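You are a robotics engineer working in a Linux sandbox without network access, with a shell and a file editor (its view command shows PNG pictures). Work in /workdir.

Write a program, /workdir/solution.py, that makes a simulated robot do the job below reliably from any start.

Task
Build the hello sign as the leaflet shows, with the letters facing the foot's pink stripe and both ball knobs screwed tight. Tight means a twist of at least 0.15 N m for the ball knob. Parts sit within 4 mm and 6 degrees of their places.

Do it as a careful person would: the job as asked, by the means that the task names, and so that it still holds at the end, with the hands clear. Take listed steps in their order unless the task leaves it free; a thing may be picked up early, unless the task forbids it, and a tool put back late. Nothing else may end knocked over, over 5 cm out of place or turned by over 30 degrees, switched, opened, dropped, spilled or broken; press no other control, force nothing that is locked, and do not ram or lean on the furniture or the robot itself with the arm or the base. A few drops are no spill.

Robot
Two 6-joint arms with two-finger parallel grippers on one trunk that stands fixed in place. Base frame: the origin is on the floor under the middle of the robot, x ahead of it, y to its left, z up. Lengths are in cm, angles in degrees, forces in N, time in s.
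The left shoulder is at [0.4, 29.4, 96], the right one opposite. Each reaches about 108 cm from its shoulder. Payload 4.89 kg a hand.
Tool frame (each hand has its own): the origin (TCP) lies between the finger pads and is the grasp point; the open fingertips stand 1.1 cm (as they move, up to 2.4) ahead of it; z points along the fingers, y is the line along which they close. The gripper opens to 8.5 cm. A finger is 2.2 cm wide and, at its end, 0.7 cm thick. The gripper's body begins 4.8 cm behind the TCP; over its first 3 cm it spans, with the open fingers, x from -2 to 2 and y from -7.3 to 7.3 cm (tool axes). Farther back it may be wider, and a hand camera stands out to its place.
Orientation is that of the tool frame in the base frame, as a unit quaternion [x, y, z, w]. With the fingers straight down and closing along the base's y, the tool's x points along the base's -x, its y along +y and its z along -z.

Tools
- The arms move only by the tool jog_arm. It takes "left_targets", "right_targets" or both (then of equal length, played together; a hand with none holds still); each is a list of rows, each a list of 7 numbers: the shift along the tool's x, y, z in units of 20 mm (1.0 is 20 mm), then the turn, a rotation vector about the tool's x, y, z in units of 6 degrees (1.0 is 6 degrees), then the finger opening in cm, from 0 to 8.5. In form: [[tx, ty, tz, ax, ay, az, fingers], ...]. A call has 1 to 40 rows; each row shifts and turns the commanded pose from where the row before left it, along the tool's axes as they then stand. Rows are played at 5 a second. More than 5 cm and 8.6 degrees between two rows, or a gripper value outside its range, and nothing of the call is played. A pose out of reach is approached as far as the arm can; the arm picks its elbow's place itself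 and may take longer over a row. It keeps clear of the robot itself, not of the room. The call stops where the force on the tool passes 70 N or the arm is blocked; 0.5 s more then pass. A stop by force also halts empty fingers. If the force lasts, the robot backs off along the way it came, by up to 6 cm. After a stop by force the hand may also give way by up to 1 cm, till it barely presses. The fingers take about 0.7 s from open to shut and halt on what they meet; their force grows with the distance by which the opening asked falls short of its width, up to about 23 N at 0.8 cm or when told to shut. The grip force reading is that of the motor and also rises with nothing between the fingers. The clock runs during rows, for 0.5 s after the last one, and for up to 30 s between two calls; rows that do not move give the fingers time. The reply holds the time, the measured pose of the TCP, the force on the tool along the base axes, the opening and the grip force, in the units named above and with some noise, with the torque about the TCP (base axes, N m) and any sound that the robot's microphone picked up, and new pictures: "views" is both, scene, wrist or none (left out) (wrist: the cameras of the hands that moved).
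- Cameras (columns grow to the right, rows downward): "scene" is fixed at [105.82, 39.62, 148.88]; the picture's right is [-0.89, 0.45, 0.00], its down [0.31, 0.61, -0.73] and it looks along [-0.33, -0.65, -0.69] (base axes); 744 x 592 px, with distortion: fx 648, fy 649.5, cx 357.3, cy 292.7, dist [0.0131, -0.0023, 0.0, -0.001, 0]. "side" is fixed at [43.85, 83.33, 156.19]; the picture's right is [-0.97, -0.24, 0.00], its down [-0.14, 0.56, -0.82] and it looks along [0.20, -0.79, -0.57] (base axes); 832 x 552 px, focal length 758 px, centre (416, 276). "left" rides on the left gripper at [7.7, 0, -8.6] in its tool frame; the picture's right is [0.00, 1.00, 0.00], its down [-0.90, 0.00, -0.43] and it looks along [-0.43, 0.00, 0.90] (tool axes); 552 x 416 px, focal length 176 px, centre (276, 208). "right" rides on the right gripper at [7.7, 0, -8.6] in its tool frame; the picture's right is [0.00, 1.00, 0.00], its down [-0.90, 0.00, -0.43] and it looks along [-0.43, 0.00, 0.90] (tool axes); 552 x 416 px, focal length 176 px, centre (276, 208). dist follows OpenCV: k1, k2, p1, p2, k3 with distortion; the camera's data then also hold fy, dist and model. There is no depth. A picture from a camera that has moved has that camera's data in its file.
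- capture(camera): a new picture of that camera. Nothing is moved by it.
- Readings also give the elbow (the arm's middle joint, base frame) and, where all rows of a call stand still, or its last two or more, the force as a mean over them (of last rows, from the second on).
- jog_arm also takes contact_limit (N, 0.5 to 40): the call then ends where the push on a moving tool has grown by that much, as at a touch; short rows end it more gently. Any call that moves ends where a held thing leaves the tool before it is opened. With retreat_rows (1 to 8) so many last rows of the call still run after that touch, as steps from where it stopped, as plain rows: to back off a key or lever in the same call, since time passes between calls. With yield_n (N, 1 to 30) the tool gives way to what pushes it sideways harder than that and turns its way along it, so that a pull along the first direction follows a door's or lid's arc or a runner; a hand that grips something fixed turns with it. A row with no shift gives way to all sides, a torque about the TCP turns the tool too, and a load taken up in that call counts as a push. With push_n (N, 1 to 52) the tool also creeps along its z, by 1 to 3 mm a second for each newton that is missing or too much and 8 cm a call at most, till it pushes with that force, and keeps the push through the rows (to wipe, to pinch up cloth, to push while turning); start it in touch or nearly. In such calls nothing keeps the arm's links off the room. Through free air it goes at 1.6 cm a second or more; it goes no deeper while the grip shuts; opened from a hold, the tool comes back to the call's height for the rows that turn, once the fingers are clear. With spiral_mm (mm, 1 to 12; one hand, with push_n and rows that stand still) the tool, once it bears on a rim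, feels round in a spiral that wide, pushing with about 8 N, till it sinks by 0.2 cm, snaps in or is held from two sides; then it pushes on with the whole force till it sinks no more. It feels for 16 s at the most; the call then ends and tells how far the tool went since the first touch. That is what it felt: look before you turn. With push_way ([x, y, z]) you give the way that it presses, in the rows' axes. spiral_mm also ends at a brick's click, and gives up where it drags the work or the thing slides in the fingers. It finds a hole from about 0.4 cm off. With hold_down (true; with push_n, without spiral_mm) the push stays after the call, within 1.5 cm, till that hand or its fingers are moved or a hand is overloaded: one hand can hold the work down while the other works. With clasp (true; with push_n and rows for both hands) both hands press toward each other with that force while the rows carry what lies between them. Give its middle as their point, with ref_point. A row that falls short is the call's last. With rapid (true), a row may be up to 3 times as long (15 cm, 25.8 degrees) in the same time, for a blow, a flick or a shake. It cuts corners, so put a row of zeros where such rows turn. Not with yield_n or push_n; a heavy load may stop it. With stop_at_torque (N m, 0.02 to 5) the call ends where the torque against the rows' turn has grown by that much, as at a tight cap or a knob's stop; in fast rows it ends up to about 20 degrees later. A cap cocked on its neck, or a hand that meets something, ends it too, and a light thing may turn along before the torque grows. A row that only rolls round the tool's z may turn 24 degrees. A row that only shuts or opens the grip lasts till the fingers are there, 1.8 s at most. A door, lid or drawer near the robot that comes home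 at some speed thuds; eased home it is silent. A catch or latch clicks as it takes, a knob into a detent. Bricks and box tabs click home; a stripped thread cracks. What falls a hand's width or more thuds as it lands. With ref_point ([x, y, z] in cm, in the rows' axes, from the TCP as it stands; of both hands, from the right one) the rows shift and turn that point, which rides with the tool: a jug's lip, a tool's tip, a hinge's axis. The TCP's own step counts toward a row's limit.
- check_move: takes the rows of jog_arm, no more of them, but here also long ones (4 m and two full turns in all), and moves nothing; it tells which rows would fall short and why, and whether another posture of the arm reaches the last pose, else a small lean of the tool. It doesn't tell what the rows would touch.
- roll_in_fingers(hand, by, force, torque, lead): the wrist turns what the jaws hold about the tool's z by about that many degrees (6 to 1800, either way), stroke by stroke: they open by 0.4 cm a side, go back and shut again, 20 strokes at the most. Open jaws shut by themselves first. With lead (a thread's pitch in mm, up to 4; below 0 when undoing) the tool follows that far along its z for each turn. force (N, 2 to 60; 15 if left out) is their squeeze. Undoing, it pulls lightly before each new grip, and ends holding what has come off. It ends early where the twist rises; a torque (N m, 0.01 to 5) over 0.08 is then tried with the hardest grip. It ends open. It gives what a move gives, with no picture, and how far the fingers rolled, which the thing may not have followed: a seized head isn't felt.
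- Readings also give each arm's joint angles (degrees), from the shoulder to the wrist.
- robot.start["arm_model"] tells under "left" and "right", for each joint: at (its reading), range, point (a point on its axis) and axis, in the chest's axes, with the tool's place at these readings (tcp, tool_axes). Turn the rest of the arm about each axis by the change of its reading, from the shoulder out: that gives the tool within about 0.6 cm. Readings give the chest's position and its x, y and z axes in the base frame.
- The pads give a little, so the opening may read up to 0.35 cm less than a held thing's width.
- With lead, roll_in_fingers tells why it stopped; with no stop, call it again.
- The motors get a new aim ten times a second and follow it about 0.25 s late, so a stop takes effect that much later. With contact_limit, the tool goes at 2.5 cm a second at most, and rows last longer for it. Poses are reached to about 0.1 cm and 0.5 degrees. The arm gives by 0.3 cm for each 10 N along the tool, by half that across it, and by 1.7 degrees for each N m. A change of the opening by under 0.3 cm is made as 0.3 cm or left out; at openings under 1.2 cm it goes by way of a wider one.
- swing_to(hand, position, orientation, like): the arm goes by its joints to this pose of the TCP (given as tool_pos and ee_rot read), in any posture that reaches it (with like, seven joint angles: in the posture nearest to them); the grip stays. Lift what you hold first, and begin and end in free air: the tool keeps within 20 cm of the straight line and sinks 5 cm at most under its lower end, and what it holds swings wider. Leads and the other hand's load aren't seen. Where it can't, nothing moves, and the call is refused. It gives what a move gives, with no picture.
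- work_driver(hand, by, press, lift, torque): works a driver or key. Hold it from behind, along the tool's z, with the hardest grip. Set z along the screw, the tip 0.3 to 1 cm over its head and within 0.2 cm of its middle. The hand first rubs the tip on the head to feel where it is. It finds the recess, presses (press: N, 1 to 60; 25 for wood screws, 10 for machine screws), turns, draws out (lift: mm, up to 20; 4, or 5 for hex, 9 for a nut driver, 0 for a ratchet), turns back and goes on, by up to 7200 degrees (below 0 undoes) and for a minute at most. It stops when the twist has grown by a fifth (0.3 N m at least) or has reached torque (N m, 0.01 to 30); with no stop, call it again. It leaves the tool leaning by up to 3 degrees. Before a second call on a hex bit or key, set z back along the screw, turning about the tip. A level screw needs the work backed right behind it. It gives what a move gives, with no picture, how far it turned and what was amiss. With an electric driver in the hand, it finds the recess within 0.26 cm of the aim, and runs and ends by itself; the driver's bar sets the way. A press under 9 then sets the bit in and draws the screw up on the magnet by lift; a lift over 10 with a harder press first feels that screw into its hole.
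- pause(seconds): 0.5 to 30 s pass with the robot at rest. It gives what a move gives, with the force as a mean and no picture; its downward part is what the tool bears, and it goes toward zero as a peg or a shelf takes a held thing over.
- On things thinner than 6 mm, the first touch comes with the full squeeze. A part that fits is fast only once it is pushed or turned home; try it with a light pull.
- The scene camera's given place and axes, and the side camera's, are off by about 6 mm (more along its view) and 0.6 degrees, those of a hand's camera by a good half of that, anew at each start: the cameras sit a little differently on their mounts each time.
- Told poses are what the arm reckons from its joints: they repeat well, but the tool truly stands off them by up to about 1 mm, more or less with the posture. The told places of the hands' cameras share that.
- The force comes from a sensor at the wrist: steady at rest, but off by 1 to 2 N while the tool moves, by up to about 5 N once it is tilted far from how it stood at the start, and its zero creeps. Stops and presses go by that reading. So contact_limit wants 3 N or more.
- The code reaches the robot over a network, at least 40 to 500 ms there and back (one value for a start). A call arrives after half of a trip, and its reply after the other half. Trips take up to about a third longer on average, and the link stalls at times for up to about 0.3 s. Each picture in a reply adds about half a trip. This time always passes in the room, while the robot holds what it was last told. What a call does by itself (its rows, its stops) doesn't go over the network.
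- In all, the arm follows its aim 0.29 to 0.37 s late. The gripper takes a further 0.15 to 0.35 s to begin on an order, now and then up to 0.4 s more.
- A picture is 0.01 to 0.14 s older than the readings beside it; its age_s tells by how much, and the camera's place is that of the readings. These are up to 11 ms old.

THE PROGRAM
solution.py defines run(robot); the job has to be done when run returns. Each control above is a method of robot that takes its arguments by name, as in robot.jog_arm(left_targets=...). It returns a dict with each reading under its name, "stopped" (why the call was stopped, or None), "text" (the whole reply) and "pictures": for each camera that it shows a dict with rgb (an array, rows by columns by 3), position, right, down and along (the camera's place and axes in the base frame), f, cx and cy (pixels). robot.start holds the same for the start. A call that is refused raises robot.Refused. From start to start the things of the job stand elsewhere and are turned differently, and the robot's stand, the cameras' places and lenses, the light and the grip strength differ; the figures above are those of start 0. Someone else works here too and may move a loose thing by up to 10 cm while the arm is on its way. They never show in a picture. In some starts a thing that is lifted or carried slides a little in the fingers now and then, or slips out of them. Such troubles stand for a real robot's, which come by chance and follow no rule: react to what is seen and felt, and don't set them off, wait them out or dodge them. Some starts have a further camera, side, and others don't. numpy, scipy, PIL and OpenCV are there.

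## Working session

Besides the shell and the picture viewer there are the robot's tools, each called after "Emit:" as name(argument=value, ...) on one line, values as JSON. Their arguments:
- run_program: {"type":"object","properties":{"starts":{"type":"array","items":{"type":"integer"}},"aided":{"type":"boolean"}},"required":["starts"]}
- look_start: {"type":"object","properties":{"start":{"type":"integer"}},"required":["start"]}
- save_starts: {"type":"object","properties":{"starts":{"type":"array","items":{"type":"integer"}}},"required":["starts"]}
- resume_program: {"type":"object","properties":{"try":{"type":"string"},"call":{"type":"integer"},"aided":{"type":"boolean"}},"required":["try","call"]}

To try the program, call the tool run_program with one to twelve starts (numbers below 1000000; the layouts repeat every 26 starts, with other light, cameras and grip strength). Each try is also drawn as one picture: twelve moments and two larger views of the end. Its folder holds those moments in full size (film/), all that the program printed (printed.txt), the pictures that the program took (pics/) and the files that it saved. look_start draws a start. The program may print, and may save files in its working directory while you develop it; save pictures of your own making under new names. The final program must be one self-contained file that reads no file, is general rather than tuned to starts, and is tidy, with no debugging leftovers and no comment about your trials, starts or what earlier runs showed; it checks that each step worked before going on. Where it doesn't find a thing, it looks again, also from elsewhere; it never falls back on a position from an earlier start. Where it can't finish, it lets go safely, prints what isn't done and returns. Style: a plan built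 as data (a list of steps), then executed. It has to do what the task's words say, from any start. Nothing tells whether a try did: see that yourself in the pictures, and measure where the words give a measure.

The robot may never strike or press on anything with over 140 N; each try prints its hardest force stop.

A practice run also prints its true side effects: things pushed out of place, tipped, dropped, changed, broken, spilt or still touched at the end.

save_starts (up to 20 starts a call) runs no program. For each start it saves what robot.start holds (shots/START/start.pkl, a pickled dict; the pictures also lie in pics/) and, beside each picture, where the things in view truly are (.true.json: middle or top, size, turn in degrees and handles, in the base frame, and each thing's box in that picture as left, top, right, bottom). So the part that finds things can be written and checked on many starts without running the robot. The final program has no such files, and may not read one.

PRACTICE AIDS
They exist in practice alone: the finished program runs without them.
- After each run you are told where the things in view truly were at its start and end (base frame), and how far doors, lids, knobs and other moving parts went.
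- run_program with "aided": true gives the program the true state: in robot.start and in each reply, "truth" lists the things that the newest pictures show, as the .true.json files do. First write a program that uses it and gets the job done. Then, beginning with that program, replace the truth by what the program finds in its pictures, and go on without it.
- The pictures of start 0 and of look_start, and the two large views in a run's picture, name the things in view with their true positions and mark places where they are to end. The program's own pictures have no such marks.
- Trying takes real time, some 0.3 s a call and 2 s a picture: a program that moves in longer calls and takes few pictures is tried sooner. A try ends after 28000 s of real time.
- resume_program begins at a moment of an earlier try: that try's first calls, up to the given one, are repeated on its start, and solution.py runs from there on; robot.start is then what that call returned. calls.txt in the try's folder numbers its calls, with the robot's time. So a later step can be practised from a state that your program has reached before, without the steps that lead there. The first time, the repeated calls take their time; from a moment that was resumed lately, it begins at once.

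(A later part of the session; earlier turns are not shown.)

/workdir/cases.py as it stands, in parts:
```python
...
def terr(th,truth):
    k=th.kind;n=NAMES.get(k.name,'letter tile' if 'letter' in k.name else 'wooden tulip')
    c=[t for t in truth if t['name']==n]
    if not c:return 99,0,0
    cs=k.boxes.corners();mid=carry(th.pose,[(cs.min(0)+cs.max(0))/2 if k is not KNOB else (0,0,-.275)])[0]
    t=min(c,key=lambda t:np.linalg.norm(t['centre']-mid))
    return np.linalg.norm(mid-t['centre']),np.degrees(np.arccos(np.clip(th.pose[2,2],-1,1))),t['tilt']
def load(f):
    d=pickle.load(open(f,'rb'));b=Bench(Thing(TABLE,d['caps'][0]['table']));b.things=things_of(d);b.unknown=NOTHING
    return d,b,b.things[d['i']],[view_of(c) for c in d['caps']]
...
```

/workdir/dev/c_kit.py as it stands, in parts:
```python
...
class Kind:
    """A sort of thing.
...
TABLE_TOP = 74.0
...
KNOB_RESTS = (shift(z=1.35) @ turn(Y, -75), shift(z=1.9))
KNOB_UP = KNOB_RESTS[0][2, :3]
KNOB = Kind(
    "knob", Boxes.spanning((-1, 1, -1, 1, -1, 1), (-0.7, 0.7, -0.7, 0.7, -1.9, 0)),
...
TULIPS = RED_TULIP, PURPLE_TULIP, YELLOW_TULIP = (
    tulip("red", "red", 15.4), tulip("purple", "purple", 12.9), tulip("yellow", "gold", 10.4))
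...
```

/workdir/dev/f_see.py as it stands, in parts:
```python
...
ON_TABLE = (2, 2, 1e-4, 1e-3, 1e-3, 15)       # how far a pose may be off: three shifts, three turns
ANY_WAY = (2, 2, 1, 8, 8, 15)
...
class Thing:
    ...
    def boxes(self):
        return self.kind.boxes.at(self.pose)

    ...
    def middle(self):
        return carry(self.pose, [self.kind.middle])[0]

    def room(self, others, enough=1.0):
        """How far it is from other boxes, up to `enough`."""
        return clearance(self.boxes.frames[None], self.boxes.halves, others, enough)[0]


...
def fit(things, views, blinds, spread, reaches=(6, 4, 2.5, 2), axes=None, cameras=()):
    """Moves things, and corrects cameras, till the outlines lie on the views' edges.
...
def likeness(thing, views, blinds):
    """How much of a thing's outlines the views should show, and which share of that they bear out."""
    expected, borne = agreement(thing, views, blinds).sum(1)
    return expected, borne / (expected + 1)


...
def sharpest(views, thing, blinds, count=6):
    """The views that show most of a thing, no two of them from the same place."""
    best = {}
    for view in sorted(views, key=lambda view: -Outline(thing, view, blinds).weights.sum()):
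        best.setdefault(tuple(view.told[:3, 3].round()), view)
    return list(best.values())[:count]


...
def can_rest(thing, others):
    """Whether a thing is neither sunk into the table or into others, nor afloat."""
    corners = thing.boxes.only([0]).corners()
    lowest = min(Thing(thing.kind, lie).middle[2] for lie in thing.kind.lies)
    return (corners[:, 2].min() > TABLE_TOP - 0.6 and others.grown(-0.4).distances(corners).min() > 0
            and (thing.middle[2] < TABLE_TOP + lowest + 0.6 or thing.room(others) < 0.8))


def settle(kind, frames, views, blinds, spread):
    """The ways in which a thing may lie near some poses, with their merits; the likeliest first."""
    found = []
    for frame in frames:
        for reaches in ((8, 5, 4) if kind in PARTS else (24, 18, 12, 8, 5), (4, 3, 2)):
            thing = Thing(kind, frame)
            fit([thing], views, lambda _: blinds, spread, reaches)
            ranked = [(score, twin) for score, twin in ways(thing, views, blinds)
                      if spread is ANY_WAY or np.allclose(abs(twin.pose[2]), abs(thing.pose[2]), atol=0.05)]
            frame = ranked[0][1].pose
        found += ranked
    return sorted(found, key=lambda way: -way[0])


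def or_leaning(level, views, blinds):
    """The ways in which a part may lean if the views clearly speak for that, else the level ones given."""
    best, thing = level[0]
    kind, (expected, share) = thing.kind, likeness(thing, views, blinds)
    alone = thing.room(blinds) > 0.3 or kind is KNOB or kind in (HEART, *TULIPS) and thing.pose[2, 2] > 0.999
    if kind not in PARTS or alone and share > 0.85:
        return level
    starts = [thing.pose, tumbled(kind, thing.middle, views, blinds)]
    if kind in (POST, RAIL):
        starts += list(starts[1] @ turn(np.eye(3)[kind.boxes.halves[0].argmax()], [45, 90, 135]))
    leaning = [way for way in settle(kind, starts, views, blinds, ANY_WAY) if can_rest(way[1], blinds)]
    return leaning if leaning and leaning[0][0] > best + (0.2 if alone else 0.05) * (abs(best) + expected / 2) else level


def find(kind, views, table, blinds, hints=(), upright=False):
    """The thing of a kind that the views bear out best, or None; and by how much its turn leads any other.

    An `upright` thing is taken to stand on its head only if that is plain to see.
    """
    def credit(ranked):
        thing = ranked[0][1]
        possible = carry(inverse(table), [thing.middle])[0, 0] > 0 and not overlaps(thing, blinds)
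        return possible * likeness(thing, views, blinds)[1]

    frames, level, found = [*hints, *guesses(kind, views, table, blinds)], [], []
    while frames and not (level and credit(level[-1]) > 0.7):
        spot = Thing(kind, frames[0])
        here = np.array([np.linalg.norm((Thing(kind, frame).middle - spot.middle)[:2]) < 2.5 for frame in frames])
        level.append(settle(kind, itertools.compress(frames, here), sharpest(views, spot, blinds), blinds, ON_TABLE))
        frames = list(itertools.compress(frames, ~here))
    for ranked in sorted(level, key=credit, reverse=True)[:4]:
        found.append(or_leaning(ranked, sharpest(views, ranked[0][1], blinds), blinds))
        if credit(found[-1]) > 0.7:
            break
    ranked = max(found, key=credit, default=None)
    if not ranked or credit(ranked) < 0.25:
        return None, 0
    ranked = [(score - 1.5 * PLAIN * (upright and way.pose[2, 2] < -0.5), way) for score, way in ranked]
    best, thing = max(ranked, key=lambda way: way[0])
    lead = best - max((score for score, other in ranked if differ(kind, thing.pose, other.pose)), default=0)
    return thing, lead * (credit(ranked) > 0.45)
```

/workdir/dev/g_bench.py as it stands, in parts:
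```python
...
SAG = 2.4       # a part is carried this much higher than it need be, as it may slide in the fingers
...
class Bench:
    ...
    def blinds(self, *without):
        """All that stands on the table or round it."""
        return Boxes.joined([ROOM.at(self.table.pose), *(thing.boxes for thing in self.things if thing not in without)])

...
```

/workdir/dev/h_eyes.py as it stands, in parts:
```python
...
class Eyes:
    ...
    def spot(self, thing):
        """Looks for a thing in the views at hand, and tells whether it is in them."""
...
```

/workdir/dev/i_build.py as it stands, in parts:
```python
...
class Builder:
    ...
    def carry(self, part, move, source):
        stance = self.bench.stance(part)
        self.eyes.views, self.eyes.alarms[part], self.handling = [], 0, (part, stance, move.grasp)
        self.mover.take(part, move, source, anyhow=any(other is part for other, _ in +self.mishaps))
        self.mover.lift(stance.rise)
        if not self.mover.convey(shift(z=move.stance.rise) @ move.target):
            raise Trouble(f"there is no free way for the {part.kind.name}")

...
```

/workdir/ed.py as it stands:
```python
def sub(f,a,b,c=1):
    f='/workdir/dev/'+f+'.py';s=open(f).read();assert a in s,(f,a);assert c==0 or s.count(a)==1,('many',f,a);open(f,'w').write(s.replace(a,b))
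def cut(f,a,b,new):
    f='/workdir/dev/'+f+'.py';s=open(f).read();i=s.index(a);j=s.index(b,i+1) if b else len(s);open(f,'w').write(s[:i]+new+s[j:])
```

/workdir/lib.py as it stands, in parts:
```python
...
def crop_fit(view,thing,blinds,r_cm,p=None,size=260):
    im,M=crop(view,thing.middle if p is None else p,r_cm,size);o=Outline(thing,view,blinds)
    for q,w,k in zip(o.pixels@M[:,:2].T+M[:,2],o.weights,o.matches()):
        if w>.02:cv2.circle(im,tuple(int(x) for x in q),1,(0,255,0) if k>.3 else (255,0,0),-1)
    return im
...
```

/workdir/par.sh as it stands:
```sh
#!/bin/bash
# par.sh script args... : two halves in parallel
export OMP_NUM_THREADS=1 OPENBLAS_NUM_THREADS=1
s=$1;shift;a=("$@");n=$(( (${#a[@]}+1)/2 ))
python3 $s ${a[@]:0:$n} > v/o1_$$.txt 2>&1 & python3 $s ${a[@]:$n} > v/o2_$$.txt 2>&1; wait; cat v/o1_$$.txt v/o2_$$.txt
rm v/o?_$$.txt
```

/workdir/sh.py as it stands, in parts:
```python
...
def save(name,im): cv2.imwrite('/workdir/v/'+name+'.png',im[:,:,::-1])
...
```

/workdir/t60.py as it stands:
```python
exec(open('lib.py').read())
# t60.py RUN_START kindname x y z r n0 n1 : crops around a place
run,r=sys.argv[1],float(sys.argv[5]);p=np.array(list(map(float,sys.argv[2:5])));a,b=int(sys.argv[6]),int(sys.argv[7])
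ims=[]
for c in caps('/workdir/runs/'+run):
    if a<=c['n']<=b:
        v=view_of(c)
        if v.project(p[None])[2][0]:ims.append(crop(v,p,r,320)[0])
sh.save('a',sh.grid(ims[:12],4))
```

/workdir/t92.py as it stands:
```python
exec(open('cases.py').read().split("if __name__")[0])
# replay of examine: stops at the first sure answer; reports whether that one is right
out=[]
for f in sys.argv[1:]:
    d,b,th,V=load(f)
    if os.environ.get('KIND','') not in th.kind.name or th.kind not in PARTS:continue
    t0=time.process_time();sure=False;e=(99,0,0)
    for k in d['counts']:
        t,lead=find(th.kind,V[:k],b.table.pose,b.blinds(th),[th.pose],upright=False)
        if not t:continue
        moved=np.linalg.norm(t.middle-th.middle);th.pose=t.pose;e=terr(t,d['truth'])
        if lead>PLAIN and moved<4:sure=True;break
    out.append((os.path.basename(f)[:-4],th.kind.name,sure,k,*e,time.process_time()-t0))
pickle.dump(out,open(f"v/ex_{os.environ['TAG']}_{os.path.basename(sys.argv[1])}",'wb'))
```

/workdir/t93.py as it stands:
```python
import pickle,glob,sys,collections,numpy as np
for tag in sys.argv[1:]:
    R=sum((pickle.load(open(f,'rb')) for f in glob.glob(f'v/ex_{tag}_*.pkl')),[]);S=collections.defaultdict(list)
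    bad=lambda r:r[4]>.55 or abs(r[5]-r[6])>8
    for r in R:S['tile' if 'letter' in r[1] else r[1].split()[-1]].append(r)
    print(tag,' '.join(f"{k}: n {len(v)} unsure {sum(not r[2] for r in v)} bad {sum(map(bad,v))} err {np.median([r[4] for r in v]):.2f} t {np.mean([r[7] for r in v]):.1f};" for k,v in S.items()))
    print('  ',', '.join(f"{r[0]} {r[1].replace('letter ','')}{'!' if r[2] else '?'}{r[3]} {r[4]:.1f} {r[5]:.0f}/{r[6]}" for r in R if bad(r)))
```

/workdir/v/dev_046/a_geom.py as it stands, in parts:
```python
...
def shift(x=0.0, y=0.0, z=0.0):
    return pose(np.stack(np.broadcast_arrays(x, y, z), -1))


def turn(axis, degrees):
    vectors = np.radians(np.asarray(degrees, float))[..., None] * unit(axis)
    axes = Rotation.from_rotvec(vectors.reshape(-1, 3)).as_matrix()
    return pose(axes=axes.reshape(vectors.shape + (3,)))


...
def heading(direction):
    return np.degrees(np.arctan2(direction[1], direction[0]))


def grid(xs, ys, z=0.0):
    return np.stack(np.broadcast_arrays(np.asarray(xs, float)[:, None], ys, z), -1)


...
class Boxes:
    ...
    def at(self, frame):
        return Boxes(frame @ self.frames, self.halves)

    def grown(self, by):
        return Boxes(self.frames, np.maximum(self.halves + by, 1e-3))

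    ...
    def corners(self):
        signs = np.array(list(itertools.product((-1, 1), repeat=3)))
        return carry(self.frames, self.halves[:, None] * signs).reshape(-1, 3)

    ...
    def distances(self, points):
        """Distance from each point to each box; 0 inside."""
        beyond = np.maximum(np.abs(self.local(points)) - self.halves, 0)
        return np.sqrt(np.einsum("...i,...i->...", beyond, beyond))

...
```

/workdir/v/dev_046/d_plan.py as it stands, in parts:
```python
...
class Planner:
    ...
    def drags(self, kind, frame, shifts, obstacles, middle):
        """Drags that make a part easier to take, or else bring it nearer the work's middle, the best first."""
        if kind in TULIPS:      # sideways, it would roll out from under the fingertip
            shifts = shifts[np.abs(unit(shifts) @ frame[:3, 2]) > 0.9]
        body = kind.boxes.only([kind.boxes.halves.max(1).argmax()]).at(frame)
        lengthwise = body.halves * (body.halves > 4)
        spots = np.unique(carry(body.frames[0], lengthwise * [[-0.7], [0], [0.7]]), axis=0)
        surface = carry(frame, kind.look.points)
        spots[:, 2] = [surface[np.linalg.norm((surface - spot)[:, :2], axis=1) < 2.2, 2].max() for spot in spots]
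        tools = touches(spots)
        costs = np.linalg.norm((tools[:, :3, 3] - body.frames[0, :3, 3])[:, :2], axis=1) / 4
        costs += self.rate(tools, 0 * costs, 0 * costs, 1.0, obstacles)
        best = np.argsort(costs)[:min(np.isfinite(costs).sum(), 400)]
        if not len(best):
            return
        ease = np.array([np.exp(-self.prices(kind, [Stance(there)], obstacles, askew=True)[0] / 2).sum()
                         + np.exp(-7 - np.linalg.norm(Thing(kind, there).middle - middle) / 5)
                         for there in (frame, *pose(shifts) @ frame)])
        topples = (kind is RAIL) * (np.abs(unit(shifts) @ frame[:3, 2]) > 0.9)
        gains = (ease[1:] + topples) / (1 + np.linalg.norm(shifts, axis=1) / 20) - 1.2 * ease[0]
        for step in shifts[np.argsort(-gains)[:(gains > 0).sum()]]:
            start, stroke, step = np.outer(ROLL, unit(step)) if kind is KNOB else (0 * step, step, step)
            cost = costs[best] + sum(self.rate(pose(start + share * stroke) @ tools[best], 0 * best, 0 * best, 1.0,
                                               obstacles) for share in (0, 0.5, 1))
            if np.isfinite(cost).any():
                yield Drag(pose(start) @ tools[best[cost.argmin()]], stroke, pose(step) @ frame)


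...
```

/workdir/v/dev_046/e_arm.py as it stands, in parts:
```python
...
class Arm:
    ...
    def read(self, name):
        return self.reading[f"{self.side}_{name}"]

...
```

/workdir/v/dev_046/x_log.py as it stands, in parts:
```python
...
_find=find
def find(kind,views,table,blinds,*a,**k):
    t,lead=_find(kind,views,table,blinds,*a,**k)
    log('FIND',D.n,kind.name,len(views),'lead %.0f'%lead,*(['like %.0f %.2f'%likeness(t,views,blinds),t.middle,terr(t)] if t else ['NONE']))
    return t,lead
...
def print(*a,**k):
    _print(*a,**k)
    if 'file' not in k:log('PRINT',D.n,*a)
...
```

```bash
cd /workdir && rm v/cases/043_2_* && cat > e1.py <<'E'
from ed import *
cut('f_see','''        spot = Thing(kind, frames[0])
''','''    for ranked in sorted(level''','''        spot = Thing(kind, frames.pop(0))
        sharp = sharpest(views, spot, blinds)
        fit([spot], sharp, lambda _: blinds, ON_TABLE, (8, 5, 4))
        here = [frame for frame in frames if np.linalg.norm((Thing(kind, frame).middle - spot.middle)[:2]) < 2.5]
        frames = [frame for frame in frames if not any(frame is other for other in here)]
        if kind is KNOB:    # from many sides, it looks much the same in every turn
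            here = [shift(*spot.middle[:2], TABLE_TOP) @ frame for frame in KNOB_TURNS]
        level.append(settle(kind, [spot.pose, *here], sharp, blinds, ON_TABLE))
''')
sub('c_kit','''KNOB = Kind(''','''KNOB_TURNS = (KNOB_RESTS[1], *(turn(Z, [0, 90, 180, 270]) @ shift(x=-0.3) @ KNOB_RESTS[0]))
KNOB = Kind(''')
E
python3 e1.py; python3 - <<'E'
exec(open('/workdir/lib.py').read())
print(carry(KNOB_RESTS[0],[(0,0,0),(0,0,-1.9)]))
E
time TAG=b ./par.sh t92.py v/cases/*.pkl; python3 t93.py b
```

```text
[[0.   0.   1.35]
 [1.84 0.   0.86]]
b tile: n 20 unsure 8 bad 0 err 0.13 t 4.3; knob: n 82 unsure 18 bad 7 err 0.11 t 3.2; post: n 20 unsure 8 bad 0 err 0.11 t 18.5; tulip: n 57 unsure 0 bad 5 err 0.14 t 1.2; rail: n 5 unsure 0 bad 0 err 0.09 t 2.1; heart: n 2 unsure 0 bad 0 err 0.15 t 0.4;
   042_14_227 knob?2 0.3 94/75, 042_17_56 knob?20 0.6 75/75, 043_13_143 knob!3 0.2 119/75, 043_6_638 red tulip!2 1.3 86/86, 043_6_725 red tulip!2 1.1 86/86, 043_6_758 red tulip!2 1.2 96/86, 043_6_776 red tulip!3 1.0 95/86, 043_6_815 red tulip!3 0.6 91/86, 046_62_546 knob?2 2.0 0/75, 046_62_589 knob?3 0.6 62/75, 046_62_661 knob?5 0.3 75/127, 046_62_682 knob!4 0.2 75/127
real	7m36.835s
user	12m57.539s
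sys	0m19.223s
```

```bash
cd /workdir && cat > e1.py <<'E'
from ed import *
cut('f_see','''        spot = Thing(kind, frames.pop(0))
''','''    for ranked in sorted(level''','''        sharp = sharpest(views, Thing(kind, frames[0]), blinds)
        first = settle(kind, frames[:1], sharp, blinds, ON_TABLE)
        middles = np.array([Thing(kind, frame).middle[:2] for frame in frames])
        here = np.linalg.norm(middles - [[middles[0]], [first[0][1].middle[:2]]], axis=-1).min(0) < 2.5
        ranked = settle(kind, itertools.compress(frames[1:], here[1:]), sharp, blinds, ON_TABLE, first)
        if kind is KNOB:    # from many sides, it looks much the same in every turn
            ranked = settle(kind, shift(*ranked[0][1].middle[:2], TABLE_TOP) @ KNOB_TURNS, sharp, blinds, ON_TABLE, ranked)
        level.append(ranked)
        frames = list(itertools.compress(frames, ~here))
''')
sub('f_see','''def settle(kind, frames, views, blinds, spread):
    """The ways in which a thing may lie near some poses, with their merits; the likeliest first."""
    found = []
''','''def settle(kind, frames, views, blinds, spread, others=()):
    """The ways in which a thing may lie near some poses, with their merits, and some `others`; the likeliest first."""
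    found = list(others)
''')
sub('c_kit','''KNOB_TURNS = (KNOB_RESTS[1], *(turn(Z, [0, 90, 180, 270]) @ shift(x=-0.3) @ KNOB_RESTS[0]))
''','''KNOB_TURNS = np.array([KNOB_RESTS[1], *turn(Z, [0, 90, 180, 270]) @ shift(x=-0.3) @ KNOB_RESTS[0]])
''')
E
python3 e1.py; time KIND=knob TAG=c ./par.sh t92.py v/cases/*.pkl; python3 t93.py c
```

```text
c knob: n 82 unsure 17 bad 3 err 0.10 t 3.5;
   046_62_661 knob?5 0.3 75/127, 046_62_682 knob!4 0.2 75/127, 042_17_56 knob?20 0.6 75/75
real	2m52.558s
user	4m45.517s
sys	0m4.749s
```

```bash
cd /workdir && cat > t94.py <<'E'
exec(open('cases.py').read().split("if __name__")[0])
ims=[]
for f in sys.argv[2:]:
    d,b,th,V=load(f'v/cases/{f}.pkl');bl=b.blinds(th);t,lead=find(th.kind,V,b.table.pose,bl,[th.pose]);print(f,len(V),lead,likeness(t,V,bl),terr(t,d['truth']),t.middle,[x for x in d['truth'] if np.linalg.norm(np.array(x['centre'])-t.boxes.corners().mean(0))<5])
    for v in (V+V)[:3]:ims.append(crop_fit(v,t,bl,float(sys.argv[1]),t.boxes.corners().mean(0),420))
sh.save('a',sh.grid(ims,3))
E
python3 t94.py 10 043_6_758 043_6_776
```

```text
043_6_758 2 101.95123054014297 (np.float64(146.60153824077415), np.float64(0.9783731781416035)) (np.float64(1.2886933647573966), np.float64(97.04090375956068), 86) [ 89.45 -18.94  75.22] [{'name': 'wooden tulip', 'centre': [91.2, -12.5, 74.8], 'size': [2.4, 2.4, 15.4], 'yaw': -19.0, 'tilt': 86, 'foot_top_z': [72.6, 77.0]}]
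043_6_776 3 124.66883593636175 (np.float64(226.77767632688546), np.float64(0.9341788399513514)) (np.float64(0.17712989596488965), np.float64(85.75041546345749), 86) [ 88.94 -18.27  75.27] [{'name': 'wooden tulip', 'centre': [90.4, -11.8, 74.8], 'size': [2.4, 2.4, 15.4], 'yaw': -13.0, 'tilt': 86, 'foot_top_z': [72.8, 76.8]}]
```

View /workdir/v/a.png

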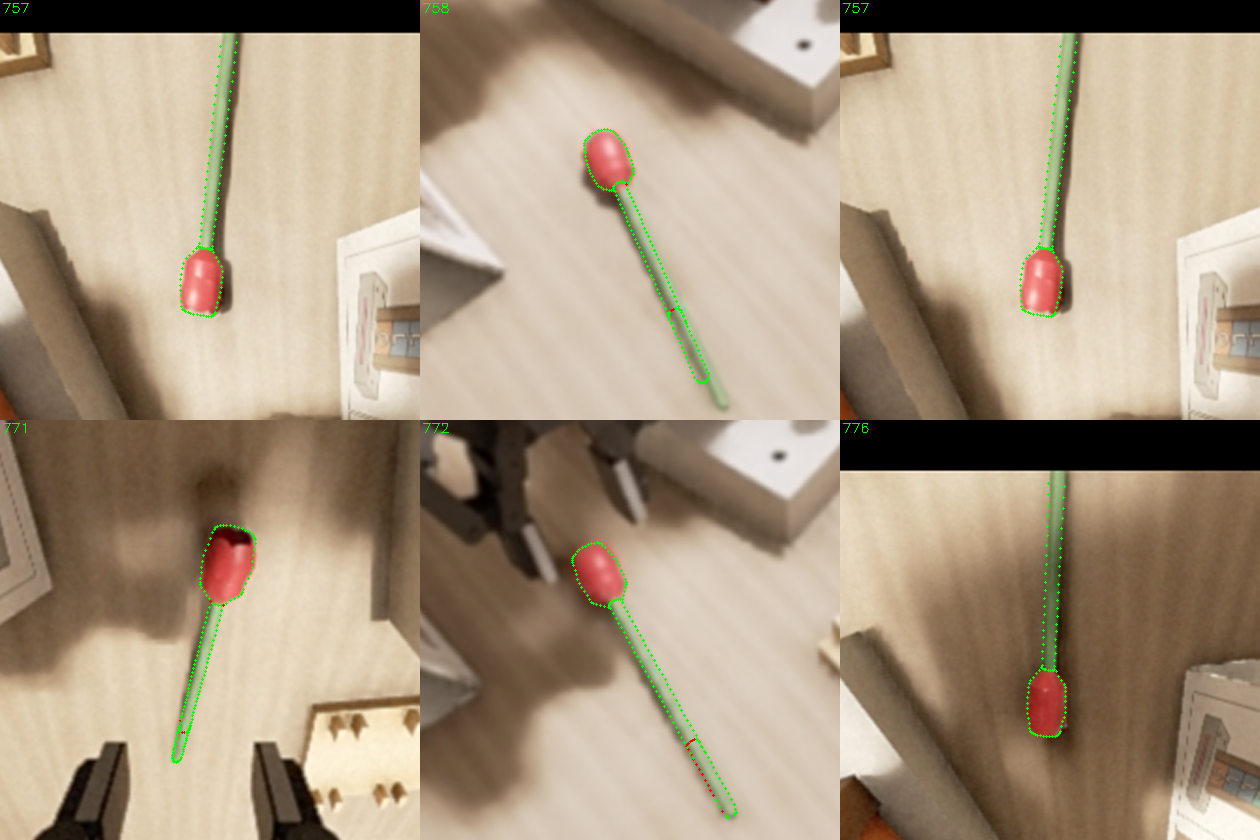

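```bash
cd /workdir && cat > e1.py <<'E'
from ed import *
cut('f_see','''    lowest = min(Thing(thing.kind, lie).middle[2]''','def settle','''    lowest = np.min([thing.kind.boxes.at(lie).frames[:, 2, 3] for lie in thing.kind.lies], 0)
    return (corners[:, 2].min() > TABLE_TOP - 0.6 and others.grown(-0.4).distances(corners).min() > 0
            and ((thing.boxes.frames[:, 2, 3] < TABLE_TOP + lowest + 0.6).all() or thing.room(others) < 0.8))


''')
E
python3 e1.py; KIND=tulip TAG=d ./par.sh t92.py v/cases/*.pkl; python3 t93.py d; sed -n 1,200p mock.py | grep -n "def \|class " | head -40; time ./par.sh mock.py 12 13 14 15 16 17 | cut -c1-260
```

```text
d tulip: n 57 unsure 1 bad 2 err 0.14 t 1.3;
   043_6_758 red tulip?2 12.6 86/86, 043_6_815 red tulip!3 0.6 91/86
6:class Refused(Exception):pass
7:class Fake:
9:    def __init__(s,i):
12:    def jog_arm(s,views=None,**kw):
27:    def pause(s,**kw):return s.r
28:    def roll_in_fingers(s,**kw):
30:def capture(e,name=None):
35:def spot(e,t):t.sure=True;return True
37:def survey(e):
42:def pick(b,e):
51:def drag(m,tool,step):
56:def init(b,robot,plan):robot.b=b;_init(b,robot,plan)
58:def dump(b,part,f):pickle.dump((b.arm.robot.i,b.bench.table.pose,[(x.kind.name,x.pose,x.seated) for x in b.bench.things],b.bench.things.index(part),[(s.title,b.bench.things.index(b.part_for[s])) for s in b.steps],b.arm.joints),open(f,'wb'))
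59:def give_up(b):traceback.print_exc(0);dump(b,b.part_for[b.steps[0]],f'v/fail_{b.arm.robot.i}.pkl')
12 50s calls 440 rows 2845 pics 115 post~ post post~ post O~ O L L~ L E H rail knob~ knob~ knob knob~ knob~ knob red^ purple^ heart yellow red purple 
13 35s calls 423 rows 2723 pics 103 post~ post post~ post O~ O L L E H~ H rail~ rail knob~ knob knob~ knob red^ heart yellow red purple 
14 149s calls 538 rows 3528 pics 125 E^ L^ post^ DRAG post^ H^ post post O knob^ E^ L~ L~ L~ L L E H~ H~ H rail knob~ knob~ knob knob red^ purple^ heart yellow red purple 
15 35s calls 394 rows 2508 pics 101 L^ post~ post post~ post O L L E H~ H rail knob~ knob knob~ knob heart~ heart yellow red purple 
16 52s calls 451 rows 2829 pics 111 L^ DRAG H^ post~ post post~ post O~ O L L E H~ H rail knob~ knob knob~ knob~ knob red^ heart yellow red purple 
17 42s calls 407 rows 2530 pics 103 O^ post~ post post~ post O L~ L~ L L E H rail knob~ knob knob~ knob red^ heart yellow red purple 
real	3m56.892s
user	5m40.663s
sys	0m23.441s
```

```bash
cd /workdir && cat > e1.py <<'E'
from ed import *
cut('f_see','''    leaning = [way for way in settle''','def find(','''    if kind in TULIPS:
        lying = shift(*Thing(kind, starts[1]).middle[:2], TABLE_TOP) @ turn(Z, heading(starts[1][:3, 2])) @ kind.rests[0]
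        level = settle(kind, [lying], views, blinds, ON_TABLE, level)
    leaning = [way for way in settle(kind, starts, views, blinds, ANY_WAY) if can_rest(way[1], blinds)]
    best = level[0][0]
    return leaning if leaning and leaning[0][0] > best + (0.2 if alone else 0.05) * (abs(best) + expected / 2) else level


''')
sub('f_see','''    best, thing = level[0]
    kind, (expected''','''    thing = level[0][1]
    kind, (expected''')
E
python3 e1.py; KIND=tulip TAG=e ./par.sh t92.py v/cases/*.pkl; python3 t93.py e; ./mkd.sh x_log.py
```

```text
e tulip: n 57 unsure 0 bad 0 err 0.13 t 1.2;
   
```

Emit:
run_program(starts=[78,44,45,46,49,51], aided=true)

```text
start 78: the program ran to its end; ended at 657 s after 326 calls; force stops 0; side effects: none; picture: runs/047_start78/film.png
truly, at the start (base frame, cm): sign foot middle [81.0, -16.6, 76.0], turned 12.0 degrees; grooved post middle [94.7, -9.1, 75.2], turned 179.0 degrees; grooved post middle [95.5, -41.9, 75.2], turned 0.0 degrees; letter tile middle [64.5, -18.0, 75.9], turned 99.0 degrees; letter tile middle [67.3, -27.7, 75.9], turned 105.0 degrees; letter tile middle [91.1, -3.5, 75.9], turned 89.0 degrees; letter tile middle [80.2, -28.1, 75.9], turned -84.0 degrees; letter tile middle [74.1, 12.6, 75.9], turned 170.0 degrees; top rail middle [86.7, -31.2, 74.6], turned 79.0 degrees; heart topper middle [68.5, -52.1, 78.3], turned -82.0 degrees; wooden tulip middle [67.9, -46.5, 82.3], turned -82.0 degrees; wooden tulip middle [66.3, -35.6, 79.8], turned -82.0 degrees; wooden tulip middle [67.0, -41.1, 81.1], turned -82.0 degrees; ball knob middle [78.0, -48.2, 75.3], turned 141.0 degrees; ball knob middle [76.3, -39.8, 75.3], turned -51.0 degrees; tulip block middle [67.4, -44.0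, 75.6], turned -82.0 degrees
truly, at the end (base frame, cm): sign foot middle [81.0, -16.6, 76.0], turned 12.0 degrees; grooved post middle [85.0, -15.8, 87.0], turned -168.0 degrees; grooved post middle [77.1, -17.4, 87.0], turned 12.0 degrees; letter tile middle [81.1, -16.7, 79.9], turned 12.0 degrees; letter tile middle [81.0, -16.6, 87.5], turned 12.0 degrees; letter tile middle [81.0, -16.7, 83.7], turned 12.0 degrees; letter tile middle [80.9, -16.7, 91.3], turned 12.0 degrees; letter tile middle [79.2, -9.5, 76.3], turned 104.0 degrees; top rail middle [86.7, -31.2, 74.6], turned 79.0 degrees; heart topper middle [68.5, -52.1, 78.3], turned -82.0 degrees; wooden tulip middle [67.9, -46.5, 82.3], turned -82.0 degrees; wooden tulip middle [66.3, -35.6, 79.8], turned -82.0 degrees; wooden tulip middle [67.0, -41.1, 81.1], turned -82.0 degrees; ball knob middle [78.0, -48.2, 75.3], turned 141.0 degrees; ball knob middle [76.3, -39.8, 75.3], turned -51.0 degrees
Trouble while trying to slide in the letter H: stopped in row 16 (right hand): the held thing left the tool; the commanded pose is now the measured one.
Trouble while trying to slide in the letter H: the hand cannot get at the letter H.
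Trouble while trying to slide in the letter H: the hand cannot get at the letter H.
Trouble while trying to slide in the letter H: the hand cannot get at the letter H.
Trouble while trying to slide in the letter H: the hand cannot get at the letter H.
Trouble while trying to slide in the letter H: the hand cannot get at the letter H.
Not done: slide in the letter H; put on the top rail; screw on the right knob; screw on the left knob; plug in the heart; plug in the yellow tulip; plug in the red tulip; plug in the purple tulip; draw the hand back

start 44: the program ran to its end; ended at 1646 s after 646 calls; force stops 0; side effects: none; picture: runs/047_start44/film.png
truly, at the start (base frame, cm): sign foot middle [44.3, -63.6, 76.0], turned -134.0 degrees; grooved post middle [71.6, -55.6, 75.2], turned 142.0 degrees; grooved post middle [44.1, -83.5, 75.2], turned -44.0 degrees; letter tile middle [61.0, -36.1, 75.9], turned -26.0 degrees; letter tile middle [35.9, -51.3, 75.9], turned 59.0 degrees; letter tile middle [79.4, -63.1, 75.9], turned -12.0 degrees; letter tile middle [39.4, -55.1, 75.9], turned -145.0 degrees; letter tile middle [51.5, -46.3, 76.9], turned 173.0 degrees; top rail middle [32.1, -77.1, 74.6], turned 124.0 degrees; heart topper middle [17.9, -68.6, 78.3], turned -135.0 degrees; wooden tulip middle [22.0, -64.7, 82.3], turned -135.0 degrees; wooden tulip middle [29.7, -56.7, 79.8], turned -135.0 degrees; wooden tulip middle [25.7, -60.7, 81.1], turned -135.0 degrees; ball knob middle [19.1, -82.6, 75.3], turned 124.0 degrees; ball knob middle [57.7, -68.2, 75.3], turned 53.0 degrees; tulip block middle [23.7, -62.7, 75.6], turned -135.0 degrees
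truly, at the end (base frame, cm): sign foot middle [44.3, -63.6, 76.0], turned -134.0 degrees; grooved post middle [47.1, -60.7, 87.0], turned -135.0 degrees; grooved post middle [41.5, -66.4, 87.0], turned 44.0 degrees; letter tile middle [44.2, -63.5, 79.9], turned -134.0 degrees; letter tile middle [44.2, -63.5, 83.7], turned -133.0 degrees; letter tile middle [44.2, -63.5, 87.5], turned -133.0 degrees; letter tile middle [44.2, -63.5, 91.3], turned -133.0 degrees; letter tile middle [44.2, -63.5, 95.1], turned -133.0 degrees; top rail middle [44.3, -63.6, 97.7], turned 46.0 degrees; heart topper middle [44.3, -63.6, 99.5], turned 46.0 degrees; wooden tulip middle [51.4, -59.3, 82.3], turned -106.0 degrees; wooden tulip middle [48.2, -56.5, 79.8], turned -107.0 degrees; wooden tulip middle [38.6, -69.2, 81.1], turned 65.0 degrees; ball knob middle [41.3, -66.7, 99.9], turned -41.0 degrees; ball knob middle [47.3, -60.4, 99.9], turned -100.0 degrees; tulip block middle [23.7, -62.8, 75.6], turned -135.0 degrees
Trouble while trying to slide in the letter E: stopped in row 5 (right hand): the held thing left the tool; the commanded pose is now the measured one.

start 45: the program ran to its end; ended at 1412 s after 547 calls; force stops 0; side effects: none; picture: runs/047_start45/film.png
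truly, at the start (base frame, cm): sign foot middle [71.6, -24.2, 76.0], turned 29.0 degrees; grooved post middle [90.5, -8.1, 75.2], turned -180.0 degrees; grooved post middle [91.3, -44.6, 75.2], turned 6.0 degrees; letter tile middle [98.3, -5.5, 75.9], turned -51.0 degrees; letter tile middle [58.5, -15.2, 75.9], turned 92.0 degrees; letter tile middle [81.7, -35.0, 75.9], turned 178.0 degrees; letter tile middle [68.4, 5.4, 75.9], turned 175.0 degrees; letter tile middle [79.3, 5.2, 75.9], turned 18.0 degrees; top rail middle [74.6, -54.5, 74.6], turned 159.0 degrees; heart topper middle [64.0, -53.7, 78.3], turned -90.0 degrees; wooden tulip middle [64.2, -48.0, 82.3], turned -90.0 degrees; wooden tulip middle [64.0, -37.0, 79.8], turned -90.0 degrees; wooden tulip middle [64.0, -42.6, 81.1], turned -90.0 degrees; ball knob middle [85.6, -11.8, 75.3], turned 91.0 degrees; ball knob middle [73.5, -39.8, 75.3], turned -108.0 degrees; tulip block middle [64.0, -45.5, 75.6], turned -90.0 degrees
truly, at the end (base frame, cm): sign foot middle [71.6, -24.2, 76.0], turned 29.0 degrees; grooved post middle [68.1, -26.1, 87.0], turned 27.0 degrees; grooved post middle [75.1, -22.3, 87.0], turned -152.0 degrees; letter tile middle [71.7, -24.3, 79.9], turned 29.0 degrees; letter tile middle [71.6, -24.3, 87.5], turned 29.0 degrees; letter tile middle [71.6, -24.3, 83.7], turned 30.0 degrees; letter tile middle [71.6, -24.3, 91.3], turned 30.0 degrees; letter tile middle [71.6, -24.3, 95.1], turned 30.0 degrees; top rail middle [71.6, -24.3, 97.7], turned -151.0 degrees; heart topper middle [71.6, -24.3, 99.5], turned -152.0 degrees; wooden tulip middle [63.6, -26.2, 82.3], turned -63.0 degrees; wooden tulip middle [65.9, -29.8, 79.8], turned 4.0 degrees; wooden tulip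 middle [78.6, -20.4, 81.1], turned -76.0 degrees; ball knob middle [75.4, -22.1, 99.9], turned -162.0 degrees; ball knob middle [67.8, -26.3, 99.9], turned -94.0 degrees

start 46: the program ran to its end; ended at 1525 s after 618 calls; force stops 0; side effects: none; picture: runs/047_start46/film.png
truly, at the start (base frame, cm): sign foot middle [80.9, -28.6, 76.0], turned -92.0 degrees; grooved post middle [97.2, -3.8, 75.2], turned 177.0 degrees; grooved post middle [98.5, -45.1, 75.2], turned -3.0 degrees; letter tile middle [62.7, -8.1, 75.9], turned -111.0 degrees; letter tile middle [87.6, -10.0, 75.9], turned 180.0 degrees; letter tile middle [74.6, 9.4, 75.9], turned -9.0 degrees; letter tile middle [72.0, -16.3, 75.9], turned 117.0 degrees; letter tile middle [65.5, -32.1, 75.9], turned 177.0 degrees; top rail middle [78.1, -51.4, 74.6], turned 136.0 degrees; heart topper middle [67.9, -55.8, 78.3], turned -85.0 degrees; wooden tulip middle [67.6, -50.2, 82.3], turned -85.0 degrees; wooden tulip middle [66.5, -39.2, 79.8], turned -85.0 degrees; wooden tulip middle [66.9, -44.8, 81.1], turned -85.0 degrees; ball knob middle [87.3, -43.7, 75.3], turned 0.0 degrees; ball knob middle [85.5, -14.6, 75.3], turned -87.0 degrees; tulip block middle [67.2, -47.7, 75.6], turned -85.0 degrees
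truly, at the end (base frame, cm): sign foot middle [80.9, -28.6, 76.0], turned -92.0 degrees; grooved post middle [81.0, -24.7, 87.0], turned -92.0 degrees; grooved post middle [80.8, -32.6, 87.0], turned 87.0 degrees; letter tile middle [80.8, -28.7, 79.9], turned -92.0 degrees; letter tile middle [80.8, -28.6, 83.7], turned -92.0 degrees; letter tile middle [80.8, -28.6, 87.5], turned -92.0 degrees; letter tile middle [80.8, -28.7, 91.3], turned -92.0 degrees; letter tile middle [80.8, -28.7, 95.1], turned -92.0 degrees; top rail middle [80.9, -28.7, 97.7], turned 89.0 degrees; heart topper middle [80.9, -28.7, 99.5], turned 88.0 degrees; wooden tulip middle [83.5, -20.8, 82.3], turned -109.0 degrees; wooden tulip middle [79.1, -20.8, 79.8], turned -50.0 degrees; wooden tulip middle [80.6, -36.8, 81.1], turned 14.0 degrees; ball knob middle [81.0, -24.3, 99.9], turned 59.0 degrees; ball knob middle [80.8, -32.9, 99.9], turned -48.0 degrees

start 49: the program ran to its end; ended at 1464 s after 615 calls; force stops 0; side effects: none; picture: runs/047_start49/film.png
truly, at the start (base frame, cm): sign foot middle [81.3, -27.8, 76.0], turned -88.0 degrees; grooved post middle [95.8, -5.1, 75.2], turned -180.0 degrees; grooved post middle [96.6, -35.5, 75.2], turned -3.0 degrees; letter tile middle [67.3, -16.6, 75.9], turned -103.0 degrees; letter tile middle [72.6, 6.2, 75.9], turned -68.0 degrees; letter tile middle [90.3, -21.0, 75.9], turned 93.0 degrees; letter tile middle [104.4, -6.5, 75.9], turned -175.0 degrees; letter tile middle [80.4, -12.8, 75.9], turned -33.0 degrees; top rail middle [91.6, -45.4, 74.6], turned 92.0 degrees; heart topper middle [72.4, -53.0, 78.3], turned -90.0 degrees; wooden tulip middle [72.5, -47.3, 82.3], turned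 -90.0 degrees; wooden tulip middle [72.3, -36.3, 79.8], turned -90.0 degrees; wooden tulip middle [72.3, -41.9, 81.1], turned -90.0 degrees; ball knob middle [66.7, -26.5, 75.3], turned 10.0 degrees; ball knob middle [64.9, -50.6, 75.3], turned 145.0 degrees; tulip block middle [72.4, -44.8, 75.6], turned -90.0 degrees
truly, at the end (base frame, cm): sign foot middle [81.3, -27.7, 76.0], turned -88.0 degrees; grooved post middle [81.2, -23.8, 87.0], turned -89.0 degrees; grooved post middle [81.4, -31.7, 87.0], turned 90.0 degrees; letter tile middle [81.2, -27.8, 79.9], turned -89.0 degrees; letter tile middle [81.2, -27.8, 83.7], turned -88.0 degrees; letter tile middle [81.2, -27.7, 87.5], turned -88.0 degrees; letter tile middle [81.2, -27.7, 91.3], turned -88.0 degrees; letter tile middle [81.2, -27.7, 95.1], turned -88.0 degrees; top rail middle [81.3, -27.9, 97.7], turned 92.0 degrees; heart topper middle [81.3, -27.8, 99.5], turned -88.0 degrees; wooden tulip middle [83.2, -19.8, 82.3], turned -44.0 degrees; wooden tulip middle [79.0, -20.0, 79.8], turned -107.0 degrees; wooden tulip middle [81.5, -35.9, 81.1], turned -31.0 degrees; ball knob middle [81.2, -23.4, 99.9], turned 39.0 degrees; ball knob middle [81.4, -32.1, 99.9], turned -138.0 degrees

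start 51: the program ran to its end; ended at 1623 s after 589 calls; force stops 0; side effects: none; picture: runs/047_start51/film.png
truly, at the start (base frame, cm): sign foot middle [76.2, -15.4, 76.0], turned -83.0 degrees; grooved post middle [90.6, -5.7, 75.2], turned 179.0 degrees; grooved post middle [90.6, -42.6, 75.2], turned 1.0 degrees; letter tile middle [63.2, -10.2, 75.9], turned 116.0 degrees; letter tile middle [64.9, 12.3, 75.9], turned 103.0 degrees; letter tile middle [97.8, -7.9, 75.9], turned 161.0 degrees; letter tile middle [72.1, 13.6, 75.9], turned 160.0 degrees; letter tile middle [85.9, -26.4, 75.9], turned 85.0 degrees; top rail middle [69.8, -55.4, 74.6], turned 180.0 degrees; heart topper middle [65.0, -48.7, 78.3], turned -75.0 degrees; wooden tulip middle [63.7, -43.1, 82.3], turned -75.0 degrees; wooden tulip middle [60.7, -32.5, 79.8], turned -75.0 degrees; wooden tulip middle [62.1, -38.0, 81.1], turned -75.0 degrees; ball knob middle [78.4, -36.0, 75.3], turned 39.0 degrees; ball knob middle [60.6, -17.6, 75.3], turned 72.0 degrees; tulip block middle [62.9, -40.7, 75.6], turned -75.0 degrees
truly, at the end (base frame, cm): sign foot middle [76.2, -15.4, 76.0], turned -83.0 degrees; grooved post middle [75.7, -11.5, 87.0], turned -82.0 degrees; grooved post middle [76.7, -19.3, 87.0], turned 97.0 degrees; letter tile middle [76.1, -15.5, 79.9], turned -83.0 degrees; letter tile middle [76.1, -15.4, 87.5], turned -83.0 degrees; letter tile middle [76.1, -15.4, 83.7], turned -82.0 degrees; letter tile middle [76.1, -15.4, 91.3], turned -83.0 degrees; letter tile middle [76.1, -15.4, 95.1], turned -83.0 degrees; top rail middle [76.3, -15.4, 97.7], turned -82.0 degrees; heart topper middle [76.3, -15.4, 99.5], turned 97.0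 degrees; wooden tulip middle [77.1, -7.2, 82.3], turned -69.0 degrees; wooden tulip middle [73.1, -8.0, 79.8], turned -30.0 degrees; wooden tulip middle [77.3, -23.5, 81.1], turned 162.0 degrees; ball knob middle [75.6, -11.2, 99.9], turned 4.0 degrees; ball knob middle [76.8, -19.6, 99.9], turned -17.0 degrees
```

```bash
cd /workdir; python3 lg.py 47 | grep -v "^DOUBT" | cut -c1-330; python3 lg.py 47_78 300 330 | cut -c1-170 | tail -32;  python3 t60.py 047_start78 79.2 -10 76.3 8 305 330
```

```text
== ns/047_start44
PRINT 256 slide in the E: stopped in row 5 (right hand): the held thing left the tool.
PRINT 646 FINAL post 0.06/1/0, post 0.10/2/0, O 0.04/0/0, L 0.04/1/0, L 0.04/1/0, E 0.04/1/0, H 0.04/1/0, rail 0.00/0/0, knob 0.08/0/0, knob 0.04/0/0, heart 0.05/0/0, yellow 0.03/0/0, red 0.04/0/0, purple 0.22/0/1
100:post 138:post~ 154:post 177:O 200:L 226:L 250:E 276:E 299:H 325:rail 349:knob~ 371:knob~ 393:knob~ 416:knob 444:knob~ 468:knob~ 489:knob~ 513:knob 543:heart 572:yellow 596:red 622:purple
END 646 1646.0 cpu 205
== ns/047_start45
REFIT 288 check_bench rail False like 153 0.08 moved 0.00 0.0 -> [-2.05 -0.82 -0. ] yaw -167 tilt 0/0
PRINT 547 FINAL post 0.05/2/0, post 0.05/1/0, O 0.05/0/0, L 0.05/1/0, L 0.05/0/0, E 0.05/1/0, H 0.05/1/0, rail 0.10/0/0, knob 0.02/0/0, knob 0.02/0/0, heart 0.11/1/0, yellow 0.13/0/2, red 0.02/0/0, purple 0.07/0/0
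45:post~ 63:post 84:post~ 111:post 137:O~ 153:O 178:L 203:L 226:E 251:H 274:rail~ 296:rail 318:knob~ 343:knob 373:knob~ 397:knob 426:red~ 449:heart 474:yellow 499:red 526:purple
END 547 1412.1 cpu 120
== ns/047_start46
REFIT 109 sight_held post True like 107 0.93 moved 0.62 1.4 -> [0.04 0.38 0.9 ] yaw -0 tilt 1/0
REFIT 265 sight_held E True like 63 0.90 moved 0.12 0.4 -> [-0.05 -0.14 0.66] yaw 0 tilt 0/1
PRINT 618 FINAL post 0.12/0/0, post 0.07/1/0, O 0.10/0/0, L 0.00/0/0, L 0.00/0/0, E 0.10/0/0, H 0.10/0/0, rail 0.10/1/0, knob 0.08/0/0, knob 0.08/0/0, heart 0.11/0/0, yellow 0.07/0/0, red 0.23/0/2, purple 0.22/0/2
55:L~ 71:post~ 100:post 122:post~ 147:post 177:O 203:L 228:L 255:E 279:H~ 294:H 319:rail 340:knob~ 364:knob 395:knob~ 419:knob~ 444:knob 476:red~ 500:purple~ 520:heart 545:yellow 571:red 597:purple
END 618 1525.3 cpu 135
== ns/047_start49
PRINT 615 FINAL post 0.11/1/0, post 0.05/2/0, O 0.10/1/0, L 0.10/0/0, L 0.00/0/0, E 0.00/0/0, H 0.00/0/0, rail 0.20/0/0, knob 0.06/0/0, knob 0.06/0/0, heart 0.11/0/0, yellow 0.04/0/0, red 0.16/0/1, purple 0.21/0/2
57:E~ 72:post^ 115:post 149:post^ 171:post 192:O 218:L 247:L~ 265:L 291:E 317:H 344:rail 365:knob~ 389:knob 420:knob~ 441:knob~ 467:knob 498:red~ 520:heart 546:yellow 570:red 594:purple
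END 615 1463.7 cpu 144
== ns/047_start51
REFIT 90 check_bench post False like 137 0.07 moved 0.00 0.0 -> [-0.71 -5.47 -0. ] yaw 0 tilt 90/90
PRINT 589 FINAL post 0.09/1/0, post 0.09/0/0, O 0.09/0/0, L 0.01/1/0, L 0.01/0/0, E 0.01/0/0, H 0.01/0/0, rail 0.10/1/0, knob 0.12/0/0, knob 0.12/0/0, heart 0.11/0/0, yellow 0.06/0/0, red 0.15/0/2, purple 0.19/0/1
44:L~ 74:rail~ 102:post^ 129:post 169:post~ 185:post 209:O 236:L 263:L 289:E 313:H 343:rail 364:knob~ 389:knob 419:knob~ 443:knob 471:red~ 494:heart 520:yellow 545:red 569:purple
END 589 1622.3 cpu 132
== ns/047_start78
PRINT 314 slide in the H: stopped in row 16 (right hand): the held thing left the tool.
PRINT 324 slide in the H: the hand cannot get at the H.
PRINT 324 slide in the H: the hand cannot get at the H.
PRINT 324 slide in the H: the hand cannot get at the H.
PRINT 324 slide in the H: the hand cannot get at the H.
PRINT 324 slide in the H: the hand cannot get at the H.
PRINT 325 Not done: slide in the H; put on the top rail; screw on the right knob; screw on the left knob; plug in the heart; plug in the yellow tulip; plug in the red tulip; plug in the purp
PRINT 326 FINAL post 0.06/0/0, post 0.10/0/0, O 0.08/0/0, L 0.02/0/0, L 0.10/0/0, E 0.12/0/0, H 3.80/0/0, rail 27.92/67/0, knob 33.23/0/75, knob 35.59/0/75, heart 43.17/86/0, yellow 17.08/0/0, red 20.61/0/0, purple 30.58/0/0
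67:post^ 118:post 139:post~ 156:post 181:O 208:L~ 224:L 248:L 271:E~ 286:E 309:H
END 326 657.1 cpu 116
308 capture right capture<glance
309 capture scene capture<glance
REFIT 309 check_bench H True like 89 0.86 moved 0.05 0.2 | [-0.06 0.14 -0. ] yaw 0 tilt 0/0 -> [-0.01 0.15 -0. ] yaw 1 tilt 0/0
CARRY 309 H last cost 0.0 g 8 1.4 slants 0 0 wider 0.0 to [81.08 -16.49 95.1 ]
310 line<take<carry 3 {cl: 8} 619.5 [74.12, 12.79, 77.98] [-0.4, -0.1, 0.9] 2.62
311 stay<grip<take<carry 3 621.1 [74.13, 12.79, 77.93] [0.4, 0.1, 0.5] 1.41
312 line<lift<carry 1 622.0 [74.05, 12.77, 78.91] [0.3, 0.3, -0.7] 1.41
313 line<lift<convey<carry 2 623.1 [74.05, 12.77, 81.32] [-0.6, 1.5, -0.4] 1.41
314 follow<go<travel<convey<carry 22 626.7 [80.63, -5.18, 98.85] [-0.5, 0.7, 0.4] 0.0 stopped in row 16 (right hand): the held thing left the tool
PRINT 314 slide in the H: stopped in row 16 (right hand): the held thing left the tool
315 stay<grip<free_hand<do 3 628.4 [80.64, -5.19, 98.81] [-0.9, 0.2, 0.1] 0.61
316 line<free_hand<do 3 {cl: 15} 630.9 [80.41, -4.91, 103.33] [0.0, -0.1, 0.2] 0.61
317 stay<grip<look<look_at<examine 3 632.6 [80.41, -4.9, 103.33] [0.4, -0.2, 0.0] 3.99
318 follow<go<look<look_at 4 634.3 [78.07, -4.88, 106.67] [0.0, 0.2, 0.7] 3.99
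319 follow<go<look<look_at 12 637.5 [81.22, 3.37, 104.18] [-0.1, -0.9, 1.3] 3.99
320 capture right capture<look
321 capture scene capture<examine
FIND 321 H 2 lead 16 like 84 0.93 [79.26 -9.39 76.33] [0.06 0.11 0.03] yaw 0 tilt 90/90
322 follow<go<look<look_at 10 642.1 [74.93, -3.28, 89.32] [0.0, -0.2, 0.5] 3.99
323 follow<go<look<look_at 6 644.0 [71.25, -5.52, 82.27] [-0.1, 0.2, 0.7] 3.99
324 capture right capture<look
FIND 324 H 3 lead 50 like 208 0.96 [79.27 -9.38 76.33] [0.07 0.12 0.03] yaw 1 tilt 90/90
PRINT 324 slide in the H: the hand cannot get at the H.
PRINT 324 slide in the H: the hand cannot get at the H.
PRINT 324 slide in the H: the hand cannot get at the H.
PRINT 324 slide in the H: the hand cannot get at the H.
PRINT 324 slide in the H: the hand cannot get at the H.
325 follow<go<park<withdraw 24 657.1 [21.55, -22.27, 111.29] [0.3, 0.2, 0.7] 3.99
PRINT 325 Not done: slide in the H; put on the top rail; screw on the right knob; screw on the left knob; plug in the heart; plug in the yellow tulip; plug in the red tul
326 capture scene final<run<_run_code
PRINT 326 FINAL post 0.06/0/0, post 0.10/0/0, O 0.08/0/0, L 0.02/0/0, L 0.10/0/0, E 0.12/0/0, H 3.80/0/0, rail 27.92/67/0, knob 33.23/0/75, knob 35.59/0/75, heart 43.17/8
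END 326 657.1 cpu 116
```

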